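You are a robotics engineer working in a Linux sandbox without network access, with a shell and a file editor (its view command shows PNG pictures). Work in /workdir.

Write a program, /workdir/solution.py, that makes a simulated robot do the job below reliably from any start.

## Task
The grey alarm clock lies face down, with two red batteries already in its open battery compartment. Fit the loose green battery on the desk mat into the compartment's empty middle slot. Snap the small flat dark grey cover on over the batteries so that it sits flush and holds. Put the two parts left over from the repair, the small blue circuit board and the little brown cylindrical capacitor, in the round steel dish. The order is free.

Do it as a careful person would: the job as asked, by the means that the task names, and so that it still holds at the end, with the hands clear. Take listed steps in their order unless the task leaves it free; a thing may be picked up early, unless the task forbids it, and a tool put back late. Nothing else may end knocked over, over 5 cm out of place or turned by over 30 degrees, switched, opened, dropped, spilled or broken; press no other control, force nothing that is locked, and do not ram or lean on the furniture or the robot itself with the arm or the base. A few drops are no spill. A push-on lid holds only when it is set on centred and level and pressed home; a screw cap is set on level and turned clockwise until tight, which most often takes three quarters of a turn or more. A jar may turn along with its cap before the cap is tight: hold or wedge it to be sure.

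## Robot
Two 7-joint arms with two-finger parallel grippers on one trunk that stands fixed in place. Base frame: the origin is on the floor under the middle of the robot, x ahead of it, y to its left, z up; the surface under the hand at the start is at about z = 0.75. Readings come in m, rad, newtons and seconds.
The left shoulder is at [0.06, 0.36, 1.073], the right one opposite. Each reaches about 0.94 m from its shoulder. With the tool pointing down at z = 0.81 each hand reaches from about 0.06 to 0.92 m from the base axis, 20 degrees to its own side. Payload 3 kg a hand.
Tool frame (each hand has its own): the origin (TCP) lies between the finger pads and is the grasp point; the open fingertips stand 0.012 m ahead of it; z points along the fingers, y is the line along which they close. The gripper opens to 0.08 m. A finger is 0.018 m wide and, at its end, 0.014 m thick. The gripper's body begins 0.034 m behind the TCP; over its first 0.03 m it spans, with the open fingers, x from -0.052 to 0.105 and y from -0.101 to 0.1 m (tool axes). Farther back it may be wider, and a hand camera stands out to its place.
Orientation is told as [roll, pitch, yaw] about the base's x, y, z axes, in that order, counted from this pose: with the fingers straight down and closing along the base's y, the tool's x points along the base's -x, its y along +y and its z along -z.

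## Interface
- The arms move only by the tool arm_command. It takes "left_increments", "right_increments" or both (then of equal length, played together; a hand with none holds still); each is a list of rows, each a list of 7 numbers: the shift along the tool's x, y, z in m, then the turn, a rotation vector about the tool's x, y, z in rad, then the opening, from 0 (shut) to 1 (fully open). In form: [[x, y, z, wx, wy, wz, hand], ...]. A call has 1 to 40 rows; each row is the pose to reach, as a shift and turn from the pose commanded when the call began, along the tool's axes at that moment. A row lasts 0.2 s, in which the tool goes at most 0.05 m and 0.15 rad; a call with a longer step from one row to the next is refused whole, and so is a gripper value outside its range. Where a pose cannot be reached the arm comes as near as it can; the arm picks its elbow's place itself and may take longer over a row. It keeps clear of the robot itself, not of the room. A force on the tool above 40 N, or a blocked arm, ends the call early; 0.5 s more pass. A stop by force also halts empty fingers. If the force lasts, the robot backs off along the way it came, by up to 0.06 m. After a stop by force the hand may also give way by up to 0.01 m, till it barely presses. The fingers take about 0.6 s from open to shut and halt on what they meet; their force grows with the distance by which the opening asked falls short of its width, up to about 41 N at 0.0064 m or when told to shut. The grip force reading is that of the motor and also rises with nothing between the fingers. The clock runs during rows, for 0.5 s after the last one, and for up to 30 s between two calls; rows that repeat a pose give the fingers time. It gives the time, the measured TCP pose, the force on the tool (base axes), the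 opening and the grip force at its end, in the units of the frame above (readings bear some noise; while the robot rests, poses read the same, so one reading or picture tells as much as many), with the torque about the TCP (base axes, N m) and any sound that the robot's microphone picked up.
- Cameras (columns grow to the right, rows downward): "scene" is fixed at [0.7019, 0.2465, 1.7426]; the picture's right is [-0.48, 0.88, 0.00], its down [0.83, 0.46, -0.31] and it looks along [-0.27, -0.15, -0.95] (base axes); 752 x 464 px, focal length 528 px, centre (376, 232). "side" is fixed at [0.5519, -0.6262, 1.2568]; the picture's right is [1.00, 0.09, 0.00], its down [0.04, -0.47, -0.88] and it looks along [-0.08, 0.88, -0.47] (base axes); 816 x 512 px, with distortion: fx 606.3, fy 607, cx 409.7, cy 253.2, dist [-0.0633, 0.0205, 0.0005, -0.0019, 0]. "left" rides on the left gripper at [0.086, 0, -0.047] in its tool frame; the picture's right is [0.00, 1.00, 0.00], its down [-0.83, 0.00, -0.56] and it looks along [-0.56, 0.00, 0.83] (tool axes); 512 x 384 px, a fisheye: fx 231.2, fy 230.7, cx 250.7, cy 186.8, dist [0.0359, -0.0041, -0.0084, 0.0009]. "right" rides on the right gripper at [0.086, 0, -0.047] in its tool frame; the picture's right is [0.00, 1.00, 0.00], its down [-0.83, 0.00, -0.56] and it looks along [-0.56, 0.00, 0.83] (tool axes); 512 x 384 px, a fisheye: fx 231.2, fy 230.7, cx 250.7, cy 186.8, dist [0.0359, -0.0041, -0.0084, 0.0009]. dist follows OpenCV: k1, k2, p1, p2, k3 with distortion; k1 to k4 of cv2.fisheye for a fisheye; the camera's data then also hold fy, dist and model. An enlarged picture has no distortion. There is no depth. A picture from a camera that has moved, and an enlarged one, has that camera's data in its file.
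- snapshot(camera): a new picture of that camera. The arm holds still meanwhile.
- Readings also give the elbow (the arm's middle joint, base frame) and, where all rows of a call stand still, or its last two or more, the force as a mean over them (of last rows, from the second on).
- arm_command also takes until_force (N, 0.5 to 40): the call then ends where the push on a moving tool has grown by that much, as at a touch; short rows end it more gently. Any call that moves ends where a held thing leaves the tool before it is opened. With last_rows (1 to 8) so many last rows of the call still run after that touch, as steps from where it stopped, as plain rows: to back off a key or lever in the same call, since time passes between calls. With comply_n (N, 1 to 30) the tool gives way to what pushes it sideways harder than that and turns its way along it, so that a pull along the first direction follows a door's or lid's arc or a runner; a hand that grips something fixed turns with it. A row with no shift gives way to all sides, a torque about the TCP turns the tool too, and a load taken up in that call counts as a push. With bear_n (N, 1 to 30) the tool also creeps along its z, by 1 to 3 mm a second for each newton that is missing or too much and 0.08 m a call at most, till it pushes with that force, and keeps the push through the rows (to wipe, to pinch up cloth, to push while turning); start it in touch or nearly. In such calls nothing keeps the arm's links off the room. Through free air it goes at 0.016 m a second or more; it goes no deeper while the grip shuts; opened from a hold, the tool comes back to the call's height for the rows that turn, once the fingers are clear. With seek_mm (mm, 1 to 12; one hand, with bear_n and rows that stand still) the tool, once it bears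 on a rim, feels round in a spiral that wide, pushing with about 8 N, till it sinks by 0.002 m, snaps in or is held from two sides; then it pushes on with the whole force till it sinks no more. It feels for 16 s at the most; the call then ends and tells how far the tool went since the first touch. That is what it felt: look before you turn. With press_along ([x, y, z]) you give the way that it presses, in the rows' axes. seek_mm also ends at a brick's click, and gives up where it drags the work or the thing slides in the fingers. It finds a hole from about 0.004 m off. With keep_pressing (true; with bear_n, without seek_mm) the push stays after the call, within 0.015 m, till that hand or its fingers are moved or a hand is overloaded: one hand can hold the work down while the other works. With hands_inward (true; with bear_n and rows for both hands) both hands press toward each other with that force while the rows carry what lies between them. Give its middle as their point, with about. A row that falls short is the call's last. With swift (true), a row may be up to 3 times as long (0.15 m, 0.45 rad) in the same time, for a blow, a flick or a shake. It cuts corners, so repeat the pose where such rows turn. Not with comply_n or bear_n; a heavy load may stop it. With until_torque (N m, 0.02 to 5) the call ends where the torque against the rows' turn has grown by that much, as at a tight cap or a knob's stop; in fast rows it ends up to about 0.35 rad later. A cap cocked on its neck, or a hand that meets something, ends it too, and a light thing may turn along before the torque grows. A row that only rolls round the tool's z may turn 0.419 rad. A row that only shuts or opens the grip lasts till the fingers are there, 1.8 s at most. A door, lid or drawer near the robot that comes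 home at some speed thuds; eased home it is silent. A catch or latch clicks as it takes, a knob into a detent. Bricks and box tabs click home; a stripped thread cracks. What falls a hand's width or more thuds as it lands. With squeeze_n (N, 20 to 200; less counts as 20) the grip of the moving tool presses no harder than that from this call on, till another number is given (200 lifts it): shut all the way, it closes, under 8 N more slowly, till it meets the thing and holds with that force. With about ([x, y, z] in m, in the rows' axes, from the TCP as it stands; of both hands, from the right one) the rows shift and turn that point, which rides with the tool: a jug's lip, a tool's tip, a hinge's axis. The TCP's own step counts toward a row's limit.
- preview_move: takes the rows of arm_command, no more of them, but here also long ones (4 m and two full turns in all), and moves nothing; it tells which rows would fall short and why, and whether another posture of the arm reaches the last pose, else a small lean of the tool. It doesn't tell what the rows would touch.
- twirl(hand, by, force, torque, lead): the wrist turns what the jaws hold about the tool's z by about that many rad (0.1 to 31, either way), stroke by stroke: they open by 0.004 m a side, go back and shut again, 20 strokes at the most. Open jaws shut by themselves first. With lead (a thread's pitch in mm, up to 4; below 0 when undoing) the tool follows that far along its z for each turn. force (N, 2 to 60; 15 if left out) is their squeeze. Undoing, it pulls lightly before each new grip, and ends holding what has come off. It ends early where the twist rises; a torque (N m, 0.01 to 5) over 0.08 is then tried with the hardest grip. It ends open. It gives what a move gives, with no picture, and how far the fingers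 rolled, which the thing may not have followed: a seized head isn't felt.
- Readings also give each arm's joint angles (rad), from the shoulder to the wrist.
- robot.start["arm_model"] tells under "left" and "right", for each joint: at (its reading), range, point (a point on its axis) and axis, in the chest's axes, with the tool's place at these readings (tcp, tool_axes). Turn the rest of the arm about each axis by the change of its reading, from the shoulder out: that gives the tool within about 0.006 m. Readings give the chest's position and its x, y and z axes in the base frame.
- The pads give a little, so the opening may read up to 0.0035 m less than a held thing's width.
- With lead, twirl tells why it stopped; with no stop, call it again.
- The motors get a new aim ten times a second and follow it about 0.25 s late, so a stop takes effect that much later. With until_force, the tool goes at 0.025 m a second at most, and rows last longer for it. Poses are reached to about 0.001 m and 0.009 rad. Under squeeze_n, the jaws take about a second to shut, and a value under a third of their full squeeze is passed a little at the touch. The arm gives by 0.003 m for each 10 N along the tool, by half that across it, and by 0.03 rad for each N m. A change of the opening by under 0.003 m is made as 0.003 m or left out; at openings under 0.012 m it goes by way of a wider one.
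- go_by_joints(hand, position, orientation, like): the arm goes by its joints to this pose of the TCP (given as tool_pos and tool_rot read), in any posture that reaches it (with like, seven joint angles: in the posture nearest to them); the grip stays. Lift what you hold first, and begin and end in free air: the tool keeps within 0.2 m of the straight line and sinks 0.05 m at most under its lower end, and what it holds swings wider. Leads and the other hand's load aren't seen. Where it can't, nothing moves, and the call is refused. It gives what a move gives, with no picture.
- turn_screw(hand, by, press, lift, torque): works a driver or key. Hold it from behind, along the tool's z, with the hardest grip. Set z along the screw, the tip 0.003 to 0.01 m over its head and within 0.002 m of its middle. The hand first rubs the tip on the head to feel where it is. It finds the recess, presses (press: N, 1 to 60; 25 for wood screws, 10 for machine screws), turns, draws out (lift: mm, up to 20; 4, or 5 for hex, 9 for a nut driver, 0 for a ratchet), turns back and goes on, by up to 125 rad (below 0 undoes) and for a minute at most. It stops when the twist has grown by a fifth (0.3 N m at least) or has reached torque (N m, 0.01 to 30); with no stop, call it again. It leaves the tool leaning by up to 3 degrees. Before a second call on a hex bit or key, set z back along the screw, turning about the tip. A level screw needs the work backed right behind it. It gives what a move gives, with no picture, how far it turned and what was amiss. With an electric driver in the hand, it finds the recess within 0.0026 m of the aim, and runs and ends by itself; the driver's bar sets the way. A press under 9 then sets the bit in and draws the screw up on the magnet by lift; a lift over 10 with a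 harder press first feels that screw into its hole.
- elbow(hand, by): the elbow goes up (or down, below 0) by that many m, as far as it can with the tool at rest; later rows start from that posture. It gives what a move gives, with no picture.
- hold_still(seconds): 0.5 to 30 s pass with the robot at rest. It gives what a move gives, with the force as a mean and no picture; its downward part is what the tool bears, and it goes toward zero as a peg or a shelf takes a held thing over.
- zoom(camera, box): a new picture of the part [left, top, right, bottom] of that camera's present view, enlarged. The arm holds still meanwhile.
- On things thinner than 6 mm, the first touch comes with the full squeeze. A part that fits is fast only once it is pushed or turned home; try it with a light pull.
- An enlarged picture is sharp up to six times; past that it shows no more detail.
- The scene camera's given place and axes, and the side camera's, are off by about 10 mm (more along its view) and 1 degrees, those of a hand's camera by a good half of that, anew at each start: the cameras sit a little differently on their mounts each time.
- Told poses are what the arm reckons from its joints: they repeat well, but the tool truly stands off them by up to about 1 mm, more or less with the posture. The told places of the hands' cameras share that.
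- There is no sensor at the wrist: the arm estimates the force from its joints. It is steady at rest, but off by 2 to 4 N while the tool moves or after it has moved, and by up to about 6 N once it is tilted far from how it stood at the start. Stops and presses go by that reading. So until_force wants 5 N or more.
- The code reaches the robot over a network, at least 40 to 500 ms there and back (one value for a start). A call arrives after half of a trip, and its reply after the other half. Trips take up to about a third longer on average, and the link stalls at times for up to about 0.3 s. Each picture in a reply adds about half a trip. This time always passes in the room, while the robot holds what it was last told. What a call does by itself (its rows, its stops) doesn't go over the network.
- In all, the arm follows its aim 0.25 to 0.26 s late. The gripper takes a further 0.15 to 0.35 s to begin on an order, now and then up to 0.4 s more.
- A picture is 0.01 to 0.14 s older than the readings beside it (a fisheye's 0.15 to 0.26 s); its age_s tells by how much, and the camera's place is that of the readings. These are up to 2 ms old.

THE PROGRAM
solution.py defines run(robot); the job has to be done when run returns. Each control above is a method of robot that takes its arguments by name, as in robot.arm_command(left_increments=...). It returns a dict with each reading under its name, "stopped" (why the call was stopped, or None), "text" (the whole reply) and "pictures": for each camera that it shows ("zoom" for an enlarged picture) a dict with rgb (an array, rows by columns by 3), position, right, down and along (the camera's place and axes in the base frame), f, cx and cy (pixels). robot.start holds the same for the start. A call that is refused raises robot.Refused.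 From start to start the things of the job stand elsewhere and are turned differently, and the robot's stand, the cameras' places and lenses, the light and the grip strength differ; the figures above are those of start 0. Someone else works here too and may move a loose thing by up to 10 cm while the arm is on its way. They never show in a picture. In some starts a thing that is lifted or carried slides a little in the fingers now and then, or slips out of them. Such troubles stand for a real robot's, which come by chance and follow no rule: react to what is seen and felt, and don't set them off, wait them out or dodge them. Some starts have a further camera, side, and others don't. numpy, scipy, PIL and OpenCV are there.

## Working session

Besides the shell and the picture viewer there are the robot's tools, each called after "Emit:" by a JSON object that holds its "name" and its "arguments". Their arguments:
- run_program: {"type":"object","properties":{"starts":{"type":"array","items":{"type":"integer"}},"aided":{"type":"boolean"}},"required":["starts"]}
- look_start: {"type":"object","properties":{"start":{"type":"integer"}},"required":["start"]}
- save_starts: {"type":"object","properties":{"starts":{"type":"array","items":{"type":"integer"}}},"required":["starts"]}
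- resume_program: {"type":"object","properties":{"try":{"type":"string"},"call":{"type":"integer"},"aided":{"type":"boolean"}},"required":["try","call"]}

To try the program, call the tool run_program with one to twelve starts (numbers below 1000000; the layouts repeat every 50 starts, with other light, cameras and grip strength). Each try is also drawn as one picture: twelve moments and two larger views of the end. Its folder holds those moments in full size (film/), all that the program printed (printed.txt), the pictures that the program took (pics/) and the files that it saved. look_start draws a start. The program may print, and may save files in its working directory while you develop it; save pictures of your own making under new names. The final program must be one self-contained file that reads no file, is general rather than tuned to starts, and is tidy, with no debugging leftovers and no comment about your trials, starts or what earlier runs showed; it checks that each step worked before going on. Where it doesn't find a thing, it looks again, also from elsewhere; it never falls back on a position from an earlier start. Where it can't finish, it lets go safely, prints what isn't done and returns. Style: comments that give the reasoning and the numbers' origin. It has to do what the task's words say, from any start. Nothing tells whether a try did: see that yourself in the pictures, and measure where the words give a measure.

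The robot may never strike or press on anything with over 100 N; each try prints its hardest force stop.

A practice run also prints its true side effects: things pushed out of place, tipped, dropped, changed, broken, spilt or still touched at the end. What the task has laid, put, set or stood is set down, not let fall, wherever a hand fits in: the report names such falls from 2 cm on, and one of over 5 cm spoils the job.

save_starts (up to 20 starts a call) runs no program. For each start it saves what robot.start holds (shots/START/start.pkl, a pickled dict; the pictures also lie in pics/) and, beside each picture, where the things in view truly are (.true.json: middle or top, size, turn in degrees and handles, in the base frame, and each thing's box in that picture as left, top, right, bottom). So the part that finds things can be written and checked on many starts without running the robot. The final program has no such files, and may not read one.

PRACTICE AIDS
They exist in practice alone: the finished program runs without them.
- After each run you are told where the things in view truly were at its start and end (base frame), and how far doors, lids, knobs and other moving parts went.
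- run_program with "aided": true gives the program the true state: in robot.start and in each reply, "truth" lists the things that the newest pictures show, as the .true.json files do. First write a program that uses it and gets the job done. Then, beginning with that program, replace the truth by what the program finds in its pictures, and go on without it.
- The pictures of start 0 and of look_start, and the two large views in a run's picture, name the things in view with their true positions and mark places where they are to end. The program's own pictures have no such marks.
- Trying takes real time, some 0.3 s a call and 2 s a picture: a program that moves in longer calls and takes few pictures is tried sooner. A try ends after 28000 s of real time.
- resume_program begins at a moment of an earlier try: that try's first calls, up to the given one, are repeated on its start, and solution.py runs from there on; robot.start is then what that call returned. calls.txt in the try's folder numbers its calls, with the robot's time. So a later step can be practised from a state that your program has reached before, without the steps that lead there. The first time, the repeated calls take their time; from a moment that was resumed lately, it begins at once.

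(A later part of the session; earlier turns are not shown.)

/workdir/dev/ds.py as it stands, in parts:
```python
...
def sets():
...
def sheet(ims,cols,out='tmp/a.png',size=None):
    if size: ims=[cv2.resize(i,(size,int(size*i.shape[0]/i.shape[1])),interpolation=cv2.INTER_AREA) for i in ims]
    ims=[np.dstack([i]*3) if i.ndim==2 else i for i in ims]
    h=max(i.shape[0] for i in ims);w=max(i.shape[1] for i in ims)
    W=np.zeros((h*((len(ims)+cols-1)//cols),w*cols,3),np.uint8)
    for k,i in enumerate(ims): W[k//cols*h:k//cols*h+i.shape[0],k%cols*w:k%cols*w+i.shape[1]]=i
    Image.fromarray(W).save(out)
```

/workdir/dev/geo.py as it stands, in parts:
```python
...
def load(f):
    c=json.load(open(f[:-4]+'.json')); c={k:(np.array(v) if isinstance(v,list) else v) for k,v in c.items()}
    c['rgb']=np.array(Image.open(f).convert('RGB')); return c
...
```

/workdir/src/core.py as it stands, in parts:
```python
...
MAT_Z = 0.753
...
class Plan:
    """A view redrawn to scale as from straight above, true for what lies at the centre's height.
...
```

```bash
cd /workdir && cat > tmp/d5.py <<'E'
import pickle,numpy as np,collections
np.set_printoptions(suppress=True,precision=3,linewidth=200)
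A=pickle.load(open('tmp/alltruth.pkl','rb'))
c=collections.Counter(n for T in A.values() for n in T)
print([(n,k) for n,k in c.items() if 'key' not in n][10:])
rel=collections.defaultdict(list)
for s,T in A.items():
    o=np.array(T['centre clock battery slot']['top']);o[2]=0
    for n,t in T.items():
        if 'key' not in n and 'size' in t and 'centre' in t: rel[n].append(np.r_[np.array(t['centre'])-o,t['size'],t['yaw'],t.get('foot_top_z',[0,0])[1]])
for n,v in rel.items():
    v=np.array(v); print(n,len(v)); print('   ',v.min(0)); 
    if np.ptp(v[:,:2],axis=0).max()>0.003: print('   ',v.max(0))
E
python3 tmp/d5.py
```

```text
[('plastic jug', 15), ('multimeter', 33), ('ribbon cable', 44), ('ribbon end tab', 1), ('test probe', 26), ('clock circuit board', 30), ('flat brush', 9), ('scroll wheel', 4), ('computer mouse', 4), ('main mouse button', 2), ('centre battery spring', 2), ('computer power button', 6), ('monitor', 1)]
small battery 50
    [  -0.186   -0.434    0.758    0.044    0.01     0.01  -174.       0.763]
    [ -0.017  -0.228   0.758   0.044   0.01    0.01  170.      0.763]
alarm clock 50
    [  0.002   0.021   0.772   0.15    0.07    0.039 -95.      0.792]
salvaged circuit board 50
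    [  -0.183   -0.432    0.757    0.042    0.032    0.008 -177.       0.761]
    [ -0.033  -0.34    0.757   0.042   0.032   0.008 157.      0.761]
steel parts dish 50
    [   0.008   -0.403    0.774    0.15     0.146    0.042 -177.       0.795]
    [  0.111  -0.303   0.774   0.15    0.146   0.042 153.      0.795]
capacitor 50
    [  -0.181   -0.341    0.759    0.043    0.012    0.012 -180.       0.765]
    [ -0.006  -0.215   0.759   0.043   0.012   0.012 179.      0.765]
test lead plug 44
    [-0.118  0.051  0.787  0.021  0.009  0.015 -5.     0.795]
    [-0.117  0.065  0.787  0.021  0.009  0.015 -5.     0.795]
plastic jug 15
    [  0.031  -0.588   0.818   0.17    0.127   0.136 -10.      0.886]
multimeter 33
    [-0.122  0.104  0.766  0.068  0.126  0.026 -5.     0.779]
ribbon end tab 1
    [ -0.041   0.02    0.762   0.017   0.001   0.003 -90.      0.764]
test probe 26
    [ -0.13   -0.074   0.759   0.112   0.013   0.013 -88.      0.767]
    [-0.046  0.096  0.759  0.112  0.013  0.013 79.     0.767]
clock circuit board 30
    [ -0.054   0.014   0.757   0.042   0.032   0.008 -90.      0.761]
flat brush 9
    [ -0.024  -0.069   0.774   0.178   0.027   0.008 171.      0.796]
computer mouse 4
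    [ -0.056  -0.164   0.773   0.064   0.124   0.04  -91.      0.793]
```

```bash
cd /workdir && cat > tmp/d6.py <<'E'
exec(open('dev/ds.py').read())
ims=[]
for name,V,T in sets():
    if name[9:] not in ('55','59'): continue
    o=np.array(T['centre clock battery slot']['top'])
    W=np.zeros((701,701,3),np.uint8)
    for i in (0,1,2):
        p=Plan(V[i][2],np.array([0.58,0.1,MAT_Z]),0.7,0.002); W[p.seen]=p.rgb[p.seen]
    ims.append(W[:,150:560]); print(o)
sheet(ims,2)
E
python3 tmp/d6.py
```

```text
[0.603 0.175 0.779]
[0.553 0.225 0.779]
```

View /workdir/tmp/a.png

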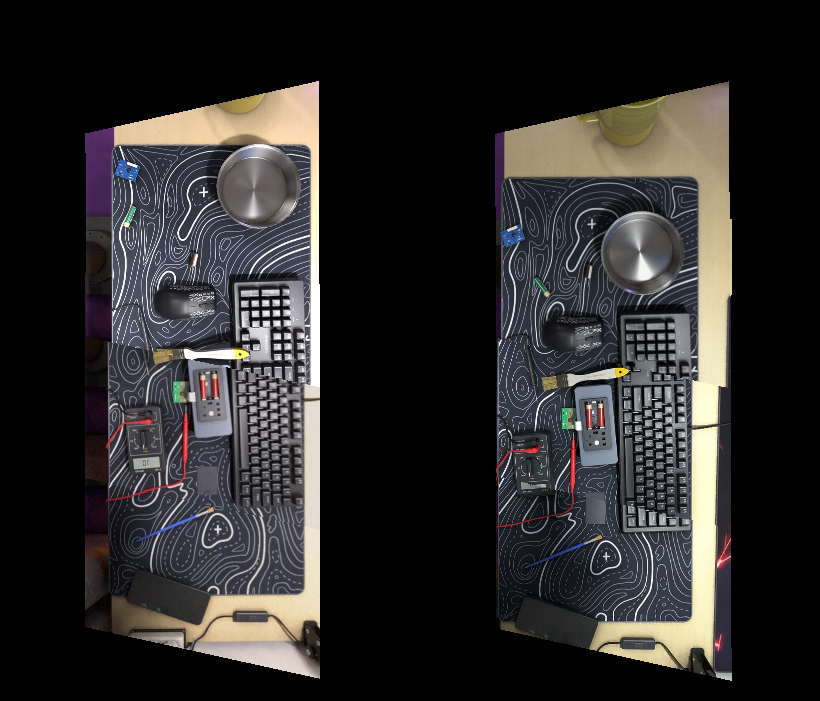

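```bash
cd /workdir && cat > tmp/d7.py <<'E'
import pickle,numpy as np
np.set_printoptions(suppress=True,precision=3,linewidth=200)
A=pickle.load(open('tmp/alltruth.pkl','rb'))
def u(a): return np.array([np.cos(a),np.sin(a)])
def boxd(P,c,yaw,L,W):
    d=P-c; x=np.abs(d@u(yaw))-L/2; y=np.abs(d@u(yaw+np.pi/2))-W/2
    return np.hypot(np.maximum(x,0),np.maximum(y,0))+np.minimum(np.maximum(x,y),0)
def fingers(c,yaw,op):
    return np.array([c+a*u(yaw)+s*b*u(yaw+np.pi/2) for a in np.linspace(-.009,.009,5) for b in np.linspace(op/2,op/2+0.014,4) for s in(1,-1)])
out=[]
for s,T in A.items():
    o=np.array(T['centre clock battery slot']['top'][:2])
    G={n:(np.array(T[k]['centre'][:2]),np.radians(T[k]['yaw']),*T[k]['size'][:2]) for n,k in dict(bat='small battery',cap='capacitor',pcb='salvaged circuit board').items()}
    dish=np.array(T['steel parts dish']['centre'][:2]); jug=o+[0.05,-0.59]
    G['mouse']=(o+[-0.056,-0.164],np.radians(-1),0.124,0.064)
    row=[]
    for n,off,op in(('cap',0.009,0.024),('pcb',0,0.044),('bat',0.011,0.022)):
        c,y=G[n][:2]; c=c+off*u(y); F=fingers(c,y,op)
        d={k:boxd(F,*g).min() for k,g in G.items() if k!=n}; d['dish']=(np.linalg.norm(F-dish,axis=1)-0.075).min()
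        k=min(d,key=d.get); row.append((n,k,round(d[k]*1000),round((np.linalg.norm(c-jug)-0.064)*1000)))
    row.append(round((np.linalg.norm(dish-jug)-0.064)*1000))
    if min(r[2] for r in row[:3])<15 or min(r[3] for r in row[:3])<130 or row[3]<130: print(s,row)
E
python3 tmp/d7.py
```

```text
0 [('cap', 'bat', -5, 333), ('pcb', 'dish', 71, 170), ('bat', 'cap', -4, 324), 215]
1 [('cap', 'pcb', 44, 266), ('pcb', 'cap', 25, 241), ('bat', 'mouse', 6, 340), 184]
2 [('cap', 'dish', 3, 227), ('pcb', 'dish', 60, 144), ('bat', 'cap', 38, 287), 202]
3 [('cap', 'dish', 10, 237), ('pcb', 'bat', 21, 241), ('bat', 'pcb', 25, 285), 202]
7 [('cap', 'mouse', 10, 355), ('pcb', 'dish', 46, 158), ('bat', 'pcb', 46, 240), 223]
8 [('cap', 'bat', 19, 299), ('pcb', 'dish', 134, 206), ('bat', 'cap', 23, 287), 123]
9 [('cap', 'dish', 6, 250), ('pcb', 'bat', 60, 262), ('bat', 'mouse', 28, 317), 202]
10 [('cap', 'mouse', 4, 317), ('pcb', 'dish', 78, 130), ('bat', 'mouse', 8, 338), 175]
12 [('cap', 'dish', 37, 254), ('pcb', 'bat', 27, 231), ('bat', 'pcb', 14, 256), 197]
14 [('cap', 'bat', 59, 299), ('pcb', 'bat', 39, 127), ('bat', 'dish', 35, 209), 202]
18 [('cap', 'mouse', 3, 302), ('pcb', 'dish', 14, 189), ('bat', 'mouse', 9, 315), 202]
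19 [('cap', 'mouse', 12, 316), ('pcb', 'bat', 35, 140), ('bat', 'cap', 50, 230), 202]
21 [('cap', 'bat', 12, 320), ('pcb', 'bat', 102, 206), ('bat', 'cap', 10, 276), 193]
26 [('cap', 'mouse', 6, 320), ('pcb', 'bat', 11, 227), ('bat', 'pcb', 5, 185), 181]
27 [('cap', 'pcb', 16, 293), ('pcb', 'bat', 2, 269), ('bat', 'pcb', 1, 252), 202]
28 [('cap', 'dish', 13, 288), ('pcb', 'bat', 80, 243), ('bat', 'pcb', 54, 152), 218]
30 [('cap', 'bat', 11, 285), ('pcb', 'bat', 48, 205), ('bat', 'cap', 21, 279), 202]
33 [('cap', 'mouse', 60, 276), ('pcb', 'bat', 14, 179), ('bat', 'pcb', 20, 139), 157]
34 [('cap', 'mouse', 8, 322), ('pcb', 'dish', 54, 174), ('bat', 'dish', 4, 249), 202]
40 [('cap', 'bat', 11, 300), ('pcb', 'bat', 82, 166), ('bat', 'cap', 26, 263), 158]
41 [('cap', 'pcb', 56, 262), ('pcb', 'bat', 13, 194), ('bat', 'pcb', 12, 235), 187]
44 [('cap', 'pcb', 4, 218), ('pcb', 'dish', 24, 170), ('bat', 'cap', 39, 283), 178]
46 [('cap', 'mouse', 50, 290), ('pcb', 'bat', 3, 210), ('bat', 'pcb', 3, 240), 215]
49 [('cap', 'bat', -1, 240), ('pcb', 'cap', 9, 195), ('bat', 'cap', -2, 216), 171]
```

```bash
cd /workdir && cat dev/e11.py dev/e12.py dev/e13.py; cat runs/014_start0/printed.txt runs/015_start0/printed.txt | cut -c1-220
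```

```text
def run(robot):
    L=Arm(robot,'left'); Rr=Arm(robot,'right'); d=np.radians
    s=np.array([0.6033,0.2772,0.]); a=unit(d(84.7))
    def fine(p,R):
        L.go(p,R,step=0.01); L.sync(); L.go(p,R)
    def st(tag):
        p,R=L.meas(); T=[t for t in L.last['truth'] if 'centre' in t]
        F=L.force(); w=L.last['left_width']; f1=p+R@[0,-w/2,0.012]; f2=p+R@[0,w/2,0.012]
        print(tag,'f1 %.1f %.1f f2 %.1f %.1f'%((f1-s)@a*1000,f1[2]*1000,(f2-s)@a*1000,f2[2]*1000),'Fa %.1f Fz %.1f gf %.1f'%(F@a,F[2],L.last['left_gripper_force']),[(t['centre'],t.get('now',t.get('yaw'))) for t in T if t['name'] in('centre battery spring','battery cover') or (t['name']=='small battery' and abs(t['centre'][0]-0.603)<0.005)],L.last['stopped'],[l for l in L.last['text'].split('\n') if 'sound' in l or 'click' in l])
    def top():
        R=down(d(-5.3),pitch=d(90-55.9)); cam=s+Z*0.79-(R@np.array([-0.56,0,0.83]))*0.13
        L.go(cam-R@np.array([0.086,0,-0.047]),R); r=robot.zoom(camera='left',box=[250-60,187-60,250+60,187+60]); st('look')
    def pp(z2,roll):
        R=down(d(-5.3),roll=-roll); return s+a*0.037+Z*z2-R@np.array([0,0.031,0.012]),R
    L.go(L.p+Z*0.01,g=0.062/0.08,hold=3)
    fine(*pp(0.80,0.045)); st('over')
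    L.go(*pp(0.7865,0.045),step=0.003,hold=1); st('press'); zoom_tool(robot,L,half=100)
    L.go(g=0.0555/0.08,hold=4); st('pinch'); zoom_tool(robot,L,half=100)
    for r in (0.03,0.015,0,-0.015):
        L.go(*pp(0.7865,r),hold=1); st(r)
    zoom_tool(robot,L,half=100)
    L.go(g=0.062/0.08,hold=4); st('open'); zoom_tool(robot,L,half=100)
    L.go(L.p+Z*0.03,step=0.01)
    R=down(d(-5.3))
    L.go(s-a*0.009+Z*0.825,R,g=0); fine(s-a*0.009+Z*0.812,R)
    for z in (0.795,0.793,0.791,0.789,0.787,0.785):
        L.go(s-a*0.009+Z*(z+0.012),hold=2); st(z)
    zoom_tool(robot,L)
    L.go(L.p+Z*0.03); top()
def run(robot):
    L=Arm(robot,'left'); Rr=Arm(robot,'right'); d=np.radians
    s=np.array([0.6045,0.275,0.]); a=unit(d(84.7))
    def fine(p,R):
        L.go(p,R,step=0.01); L.sync(); L.go(p,R)
    def st(tag):
        p=L.meas()[0]; T=[t for t in L.last['truth'] if 'centre' in t]
        F=L.force()
        print(tag,'p',np.round(p,4),'w %.1f'%(L.last['left_width']*1000),'F',F,'gf %.1f'%(L.last['left_gripper_force']),[(t['name'][:8],t['centre'],t.get('now',t.get('yaw'))) for t in T if t['name'] in('alarm clock','battery cover')],L.last['stopped'],[l for l in L.last['text'].split('\n') if 'sound' in l or 'click' in l])
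    def top():
        R=down(d(-5.3),pitch=d(90-55.9)); cam=s+Z*0.79-(R@np.array([-0.56,0,0.83]))*0.13
        L.go(cam-R@np.array([0.086,0,-0.047]),R); r=robot.zoom(camera='left',box=[250-80,187-80,250+80,187+80]); st('look')
    print([t for t in robot.start['truth']])
    R=down(d(55),pitch=d(22-55.9)); cam=s+Z*0.79-(R@np.array([-0.56,0,0.83]))*0.3
    Rr.go(cam-R@np.array([0.086,0,-0.047]),R)
    def obs(): robot.zoom(camera='right',box=[250-42,187-42,250+42,187+42])
    cov=np.array([0.6,0.47,0.755])
    L.go(L.p+Z*0.03)
    L.go(cov+Z*0.1,down(d(-90)),g=0.052/0.08); fine(cov+Z*0.016,down(d(-90)))
    L.go(cov+Z*0.005,step=0.002,until_force=5); st('mat')
    L.go(g=0,squeeze_n=30); st('grip'); zoom_tool(robot,L,half=100)
    L.go(L.p+Z*0.08); st('lift'); zoom_tool(robot,L,half=100)
    R=down(d(-95.3))
    L.go(s+Z*0.84,R); fine(s+Z*0.81,R); st('over'); zoom_tool(robot,L,half=100); obs()
    for z in (0.795,0.793,0.792,0.791,0.790,0.789):
        L.go(s+Z*(z+0.012),hold=2); st(z)
    zoom_tool(robot,L,half=100); obs()
    L.go(s+Z*(0.7915+0.012),hold=1)
    L.go(g=0.048/0.08,hold=3); st('open'); obs()
    L.go(L.p+Z*0.03); top(); obs()
    R=down(d(-5.3))
    L.go(s+Z*0.83,R,g=0); fine(s+Z*0.812,R)
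    for z in (0.795,0.793,0.791,0.789,0.787,0.785,0.783,0.781):
        L.go(s+Z*(z+0.012),hold=2); st(z)
    obs()
    L.go(s+Z*0.83); top(); obs()
def run(robot):
    L=Arm(robot,'left'); d=np.radians
    print(robot.start['text'][:300])
    p=L.p.copy()
    for k in range(1,13):
        r=L.go(p-Z*0.0015*k,hold=2); 
        print(k,L.meas()[0],L.force(),[ (t['centre'],t['yaw'],t['foot_top_z']) for t in r['truth'] if t['name']=='battery cover'],[k for k in r if k not in robot.start], r['stopped'])
        if k in(1,12): print(r['text'][:1500])
        print([l for l in r['text'].split('\n') if not l.startswith(('left','right','t:','chest'))][:3])
        if r['stopped']: break
over f1 -25.7 803.7 f2 36.4 800.9 Fa -0.6 Fz 0.2 gf 0.1 [([0.604, 0.277, 0.788], -96.0), ([0.606, 0.302, 0.784], 0.0009)] None []
press f1 -25.3 794.1 f2 37.0 792.3 Fa -0.1 Fz 8.8 gf 0.2 [([0.605, 0.277, 0.788], -95.0), ([0.607, 0.302, 0.784], 0.0009)] None []
pinch f1 -22.0 794.3 f2 33.3 792.5 Fa -0.1 Fz 8.6 gf 0.4 [([0.605, 0.274, 0.786], -96.0), ([0.607, 0.298, 0.784], 0.0013)] None []
0.03 f1 -22.1 793.0 f2 33.2 792.2 Fa 0.3 Fz 9.9 gf 0.5 [([0.605, 0.274, 0.786], -95.0), ([0.607, 0.298, 0.784], 0.0013)] None []
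0.015 f1 -22.0 792.2 f2 33.2 792.0 Fa 1.3 Fz 10.8 gf 0.1 [([0.605, 0.274, 0.786], -95.0), ([0.607, 0.298, 0.784], 0.0013)] None []
0 f1 -22.1 792.0 f2 33.1 792.0 Fa 1.5 Fz 11.5 gf 0.1 [([0.605, 0.273, 0.786], -95.0), ([0.607, 0.298, 0.784], 0.0013)] None []
-0.015 f1 -22.0 791.9 f2 33.3 792.1 Fa 1.4 Fz 11.9 gf 0.1 [([0.605, 0.273, 0.786], -95.0), ([0.607, 0.298, 0.784], 0.0013)] None []
open f1 -25.6 792.1 f2 36.7 792.1 Fa -0.0 Fz -0.5 gf 0.1 [([0.605, 0.275, 0.786], -95.0), ([0.607, 0.3, 0.784], 0.0013)] None []
0.795 f1 -9.0 795.2 f2 -9.0 795.2 Fa 0.3 Fz 0.1 gf 31.5 [([0.605, 0.276, 0.786], -95.0), ([0.607, 0.3, 0.784], 0.0014)] None []
0.793 f1 -8.8 793.0 f2 -8.8 793.0 Fa -1.0 Fz 1.5 gf 31.0 [([0.605, 0.276, 0.786], -95.0), ([0.607, 0.3, 0.784], 0.0014)] None []
0.791 f1 -9.0 790.4 f2 -9.0 790.4 Fa 0.3 Fz 0.5 gf 32.3 [([0.605, 0.275, 0.785], -95.0), ([0.607, 0.3, 0.784], 0.0011)] None []
0.789 f1 -8.8 789.1 f2 -8.8 789.1 Fa 2.0 Fz 2.4 gf 32.1 [([0.605, 0.275, 0.784], -95.0), ([0.607, 0.3, 0.784], 0.0012)] None []
0.787 f1 -8.9 789.0 f2 -8.9 789.0 Fa 1.1 Fz 4.3 gf 31.7 [([0.605, 0.275, 0.784], -95.0), ([0.607, 0.3, 0.784], 0.0012)] None []
0.785 f1 -8.9 789.0 f2 -8.9 789.0 Fa 1.3 Fz 9.0 gf 31.6 [([0.605, 0.275, 0.784], -95.0), ([0.607, 0.3, 0.784], 0.0012)] None []
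look f1 0.0 823.0 f2 0.0 823.0 Fa -0.7 Fz 0.7 gf 31.8 [([0.605, 0.275, 0.784], -95.0), ([0.607, 0.3, 0.784], 0.0011)] None []
[{'name': 'small battery', 'centre': [0.605, 0.275, 0.784], 'size': [0.044, 0.01, 0.01], 'yaw': -95.0, 'tilt': 30, 'foot_top_z': [0.777, 0.791]}, {'name': 'centre clock battery slot', 'top': [0.605, 0.275, 0.779], 'size'
mat p [0.5995 0.4694 0.7652] w 51.7 F [-1.4 -0.5  0. ] gf 0.1 [('alarm cl', [0.606, 0.296, 0.772], -95.0), ('battery ', [0.6, 0.47, 0.755], -90.0)] stopped in row 6 (left hand): the force on the tool changed by as much a
grip p [0.5995 0.4694 0.7652] w 39.3 F [-1.3 -0.5  0. ] gf 27.1 [('alarm cl', [0.606, 0.296, 0.772], -95.0), ('battery ', [0.6, 0.47, 0.755], -90.0)] None []
lift p [0.6009 0.4697 0.8451] w 39.3 F [-2.9  0.6 -0.4] gf 26.9 [('alarm cl', [0.606, 0.296, 0.772], -95.0), ('battery ', [0.601, 0.47, 0.835], -90.0)] None []
over p [0.6052 0.275  0.8107] w 39.3 F [-1.3  2.3 -0.6] gf 26.7 [('alarm cl', [0.606, 0.296, 0.772], -95.0), ('battery ', [0.605, 0.275, 0.8], -96.0)] None []
0.795 p [0.6049 0.2751 0.8076] w 39.3 F [-1.5  2.  -1. ] gf 26.7 [('alarm cl', [0.607, 0.296, 0.772], -94.0), ('battery ', [0.605, 0.275, 0.797], -96.0)] None []
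0.793 p [0.6049 0.2751 0.8058] w 39.3 F [-2.2  3.1 -0.3] gf 27.3 [('alarm cl', [0.607, 0.296, 0.772], -94.0), ('battery ', [0.605, 0.275, 0.796], -96.0)] None []
0.792 p [0.605  0.2751 0.8057] w 39.3 F [-2.1  3.2  1.9] gf 27.2 [('alarm cl', [0.607, 0.296, 0.772], -94.0), ('battery ', [0.605, 0.275, 0.795], -96.0)] None []
0.791 p [0.6053 0.2751 0.8056] w 39.3 F [-2.4  3.2  4.1] gf 27.0 [('alarm cl', [0.607, 0.296, 0.772], -94.0), ('battery ', [0.606, 0.275, 0.795], -95.0)] None []
0.79 p [0.6057 0.2748 0.8057] w 39.3 F [-3.3  3.3  6.3] gf 27.3 [('alarm cl', [0.607, 0.296, 0.772], -94.0), ('battery ', [0.606, 0.275, 0.795], -95.0)] None []
0.789 p [0.6057 0.2746 0.8057] w 39.3 F [-2.7  4.   8.4] gf 27.1 [('alarm cl', [0.607, 0.296, 0.772], -94.0), ('battery ', [0.606, 0.275, 0.795], -95.0)] None []
open p [0.6055 0.275  0.8059] w 48.3 F [-1.9  2.3 -0.9] gf 0.1 [('alarm cl', [0.607, 0.296, 0.772], -94.0), ('battery ', [0.606, 0.276, 0.795], -95.0)] None []
look p [0.6497 0.2707 0.8336] w 48.3 F [-1.9 -1.7  0.2] gf 0.0 [('alarm cl', [0.607, 0.296, 0.772], -94.0), ('battery ', [0.606, 0.276, 0.795], -95.0)] None []
0.795 p [0.6051 0.275  0.8071] w 0.0 F [-0.9  1.2  1.4] gf 0.1 [('alarm cl', [0.607, 0.296, 0.772], -94.0), ('battery ', [0.606, 0.276, 0.795], -96.0)] None []
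0.793 p [0.6051 0.2751 0.807 ] w 0.0 F [-1.2  1.2  4.1] gf 0.1 [('alarm cl', [0.607, 0.296, 0.772], -94.0), ('battery ', [0.606, 0.276, 0.795], -96.0)] None []
0.791 p [0.6054 0.2749 0.8069] w 0.0 F [-2.6  1.4  8.4] gf 0.2 [('alarm cl', [0.607, 0.296, 0.772], -94.0), ('battery ', [0.606, 0.276, 0.795], -96.0)] None []
0.789 p [0.6054 0.2749 0.8068] w 0.0 F [-1.5  1.2 11.9] gf 0.1 [('alarm cl', [0.607, 0.296, 0.772], -94.0), ('battery ', [0.606, 0.275, 0.795], -96.0)] None []
0.787 p [0.6055 0.2748 0.8067] w 0.0 F [-2.9  1.5 16.2] gf 0.2 [('alarm cl', [0.607, 0.296, 0.772], -94.0), ('battery ', [0.606, 0.275, 0.795], -96.0)] None []
0.785 p [0.6057 0.2748 0.8065] w 0.0 F [-4.4  1.8 20.7] gf 0.1 [('alarm cl', [0.608, 0.296, 0.772], -94.0), ('battery ', [0.607, 0.275, 0.795], -96.0)] None []
0.783 p [0.6061 0.2747 0.8062] w 0.0 F [-6.1  2.1 25.1] gf 0.0 [('alarm cl', [0.608, 0.296, 0.772], -94.0), ('battery ', [0.607, 0.275, 0.795], -95.0)] None []
0.781 p [0.6061 0.2747 0.8055] w 0.0 F [-7.6  1.7 28.2] gf 0.1 [('alarm cl', [0.609, 0.296, 0.772], -94.0), ('battery ', [0.607, 0.275, 0.794], -95.0)] None []
look p [0.6493 0.2713 0.8324] w 0.0 F [-1.9  0.  -0.1] gf 0.0 [('alarm cl', [0.608, 0.296, 0.772], -94.0), ('battery ', [0.606, 0.276, 0.794], -96.0)] None []
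```

```bash
cd /workdir && cat dev/e9.py dev/e10.py; cat runs/012_start0/printed.txt runs/013_start0/printed.txt | cut -c1-220; ls runs/014_start0/pics runs/013_start0/pics
```

```text
def run(robot):
    L=Arm(robot,'left'); Rr=Arm(robot,'right'); d=np.radians
    s=np.array([0.6024,0.2753,0.]); a=unit(d(84.7))
    Mt=np.array([0.0337,0,0.0083])
    def pose(Ma,Mz,th):
        R=down(d(-95.3),pitch=-d(th)); return s+a*Ma/1000+Z*Mz-R@Mt,R
    def fine(p,R):
        L.go(p,R,step=0.01); L.sync(); L.go(p,R)
    def st(tag):
        p=L.meas()[0]; T=[t for t in L.last['truth'] if 'centre' in t]
        F=L.force()
        print(tag,'a %.1f z %.1f w %.1f'%((p-s)@a*1000,p[2]*1000-12,L.last['left_width']*1000),'Fa %.1f Fz %.1f gf %.1f'%(F@a,F[2],L.last['left_gripper_force']),[(t['centre'],t.get('now',t.get('yaw'))) for t in T if t['name'] in('centre battery spring','alarm clock') or (t['name']=='small battery' and abs(t['centre'][0]-0.602)<0.005)],L.last['stopped'])
    def obs(): robot.zoom(camera='right',box=[250-42,187-42,250+42,187+42])
    # pinch
    def pp(w,z2,roll):  # finger 2 inner tip edge at a=37
        R=down(d(-5.3),roll=-roll); return s+a*0.037+Z*z2-R@np.array([0,w/2,0.012]),R
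    fine(*pp(0.066,0.80,0.04)); zoom_tool(robot,L,half=100)
    L.go(*pp(0.066,0.787,0.04),step=0.003,hold=1); st('press'); zoom_tool(robot,L,half=100)
    for w in (0.062,0.0585,0.055):
        L.go(*pp(w,0.787,0.04),g=w/0.08,hold=3); st(w)
    zoom_tool(robot,L,half=100)
    L.go(*pp(w,0.787,0.0),hold=2); st('roll'); zoom_tool(robot,L,half=100)
    L.go(*pp(0.060,0.787,0.0),g=0.06/0.08,hold=3); st('open'); zoom_tool(robot,L,half=100)
    L.go(L.p+Z*0.03,step=0.01); obs()
    R=down(d(-5.3),pitch=d(90-55.9)); cam=s+Z*0.79-(R@np.array([-0.56,0,0.83]))*0.13
    L.go(cam-R@np.array([0.086,0,-0.047]),R); r=robot.zoom(camera='left',box=[250-60,187-60,250+60,187+60]); st('look')
def run(robot):
    L=Arm(robot,'left'); Rr=Arm(robot,'right'); d=np.radians
    s=np.array([0.6024,0.2780,0.]); a=unit(d(84.7))
    def fine(p,R):
        L.go(p,R,step=0.01); L.sync(); L.go(p,R)
    def st(tag):
        p=L.meas()[0]; T=[t for t in L.last['truth'] if 'centre' in t]
        F=L.force()
        print(tag,'a %.1f z %.1f w %.1f'%((p-s)@a*1000,p[2]*1000-12,L.last['left_width']*1000),'Fa %.1f Fz %.1f gf %.1f'%(F@a,F[2],L.last['left_gripper_force']),[(t['centre'],t.get('now',t.get('yaw'))) for t in T if t['name'] in('centre battery spring','battery cover') or (t['name']=='small battery' and abs(t['centre'][0]-0.602)<0.005)],L.last['stopped'],[l for l in L.last['text'].split('\n') if 'sound' in l or 'click' in l])
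    def top():
        R=down(d(-5.3),pitch=d(90-55.9)); cam=s+Z*0.79-(R@np.array([-0.56,0,0.83]))*0.13
        L.go(cam-R@np.array([0.086,0,-0.047]),R); r=robot.zoom(camera='left',box=[250-60,187-60,250+60,187+60]); st('look')
    R=down(d(-5.3))
    L.go(s-a*0.009+Z*0.825,R,g=0); fine(s-a*0.009+Z*0.812,R); zoom_tool(robot,L)
    for z in (0.797,0.795,0.793,0.791,0.789,0.787,0.785):
        L.go(s-a*0.009+Z*(z+0.012),hold=2); st(z)
    zoom_tool(robot,L)
    L.go(L.p+Z*0.03); top()
    Rr.go([0.45,-0.2,1.0],down(0))
    cov=np.array([0.6,0.47,0.755])
    L.go(cov+Z*0.09,down(d(-90)),g=0.052/0.08); fine(cov+Z*0.016,down(d(-90)));  zoom_tool(robot,L,half=100)
    L.go(cov+Z*0.005,step=0.002,until_force=5); st('mat')
    L.go(g=0,squeeze_n=30); st('grip'); zoom_tool(robot,L,half=100)
    L.go(L.p+Z*0.06); st('lift'); zoom_tool(robot,L,half=100)
press a 4.0 z 793.0 w 66.2 Fa 1.9 Fz 10.2 gf 0.0 [([0.603, 0.273, 0.79], -95.0), ([0.605, 0.296, 0.772], -95.0), ([0.605, 0.298, 0.784], -0.0)] None
0.062 a 4.7 z 793.3 w 61.7 Fa -2.1 Fz 9.4 gf 0.1 [([0.603, 0.271, 0.79], -95.0), ([0.605, 0.294, 0.772], -95.0), ([0.605, 0.297, 0.784], -0.0)] None
0.0585 a 8.1 z 793.2 w 59.1 Fa -0.9 Fz 10.2 gf 1.4 [([0.604, 0.275, 0.79], -95.0), ([0.606, 0.296, 0.772], -95.0), ([0.606, 0.3, 0.784], 0.0013)] None
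0.055 a 8.7 z 793.2 w 56.7 Fa -3.5 Fz 11.2 gf 6.7 [([0.604, 0.277, 0.79], -96.0), ([0.606, 0.296, 0.772], -95.0), ([0.606, 0.301, 0.784], 0.003)] None
roll a 8.4 z 792.1 w 55.4 Fa -0.1 Fz 8.4 gf 1.2 [([0.604, 0.278, 0.789], -96.0), ([0.606, 0.297, 0.772], -95.0), ([0.606, 0.302, 0.784], 0.003)] None
open a 8.1 z 792.2 w 59.4 Fa 3.9 Fz 7.5 gf 0.0 [([0.604, 0.278, 0.789], -96.0), ([0.606, 0.299, 0.772], -95.0), ([0.606, 0.302, 0.784], 0.0009)] None
look a -0.6 z 821.3 w 60.5 Fa -1.0 Fz -1.1 gf 0.1 [([0.603, 0.277, 0.789], -96.0), ([0.605, 0.299, 0.772], -95.0), ([0.605, 0.302, 0.784], 0.0009)] None
0.797 a -9.0 z 796.9 w 0.0 Fa 1.0 Fz -0.2 gf 21.7 [([0.603, 0.277, 0.788], -95.0), ([0.605, 0.302, 0.784], 0.0009)] None []
0.795 a -9.0 z 796.9 w 0.0 Fa 0.8 Fz 4.3 gf 21.2 [([0.603, 0.277, 0.788], -95.0), ([0.605, 0.302, 0.784], 0.0009)] None []
0.793 a -9.0 z 796.8 w 0.0 Fa 2.3 Fz 8.2 gf 21.5 [([0.603, 0.277, 0.788], -95.0), ([0.605, 0.302, 0.784], 0.0009)] None []
0.791 a -9.1 z 796.7 w 0.0 Fa 3.0 Fz 12.8 gf 21.4 [([0.603, 0.277, 0.788], -94.0), ([0.606, 0.302, 0.784], 0.0009)] None []
0.789 a -8.9 z 796.5 w 0.0 Fa 1.7 Fz 14.8 gf 21.3 [([0.604, 0.277, 0.788], -94.0), ([0.606, 0.302, 0.784], 0.0009)] None []
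0.787 a -8.9 z 796.3 w 0.0 Fa 2.0 Fz 19.0 gf 21.1 [([0.604, 0.277, 0.788], -94.0), ([0.606, 0.302, 0.784], 0.0009)] None []
0.785 a -9.0 z 796.2 w 0.0 Fa 3.1 Fz 23.4 gf 21.9 [([0.604, 0.277, 0.788], -94.0), ([0.606, 0.302, 0.784], 0.0009)] None []
look a -0.7 z 821.5 w 0.0 Fa -0.8 Fz -1.2 gf 20.9 [([0.604, 0.277, 0.788], -96.0), ([0.606, 0.302, 0.784], 0.0009)] None []
mat a 190.9 z 753.4 w 51.7 Fa 0.8 Fz 0.3 gf 0.0 [([0.604, 0.277, 0.788], -96.0), ([0.6, 0.47, 0.755], -90.0)] stopped in row 5 (left hand): the force on the tool changed by as much as was asked; the commanded pose now li
grip a 190.9 z 753.4 w 39.3 Fa 0.6 Fz -0.1 gf 24.4 [([0.604, 0.277, 0.788], -96.0), ([0.6, 0.47, 0.755], -90.0)] None []
lift a 190.8 z 812.8 w 39.3 Fa 1.8 Fz 0.0 gf 24.4 [([0.604, 0.277, 0.788], -96.0), ([0.6, 0.47, 0.814], -90.0)] None []
runs/013_start0/pics:
066_zoom.json
066_zoom.png
071_zoom.json
071_zoom.png
081_zoom.json
081_zoom.png
084_zoom.json
084_zoom.png
091_zoom.json
091_zoom.png
094_zoom.json
094_zoom.png
097_zoom.json
097_zoom.png

runs/014_start0/pics:
085_zoom.json
085_zoom.png
092_zoom.json
092_zoom.png
094_zoom.json
094_zoom.png
100_zoom.json
100_zoom.png
102_zoom.json
102_zoom.png
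115_zoom.json
115_zoom.png
119_zoom.json
119_zoom.png
```

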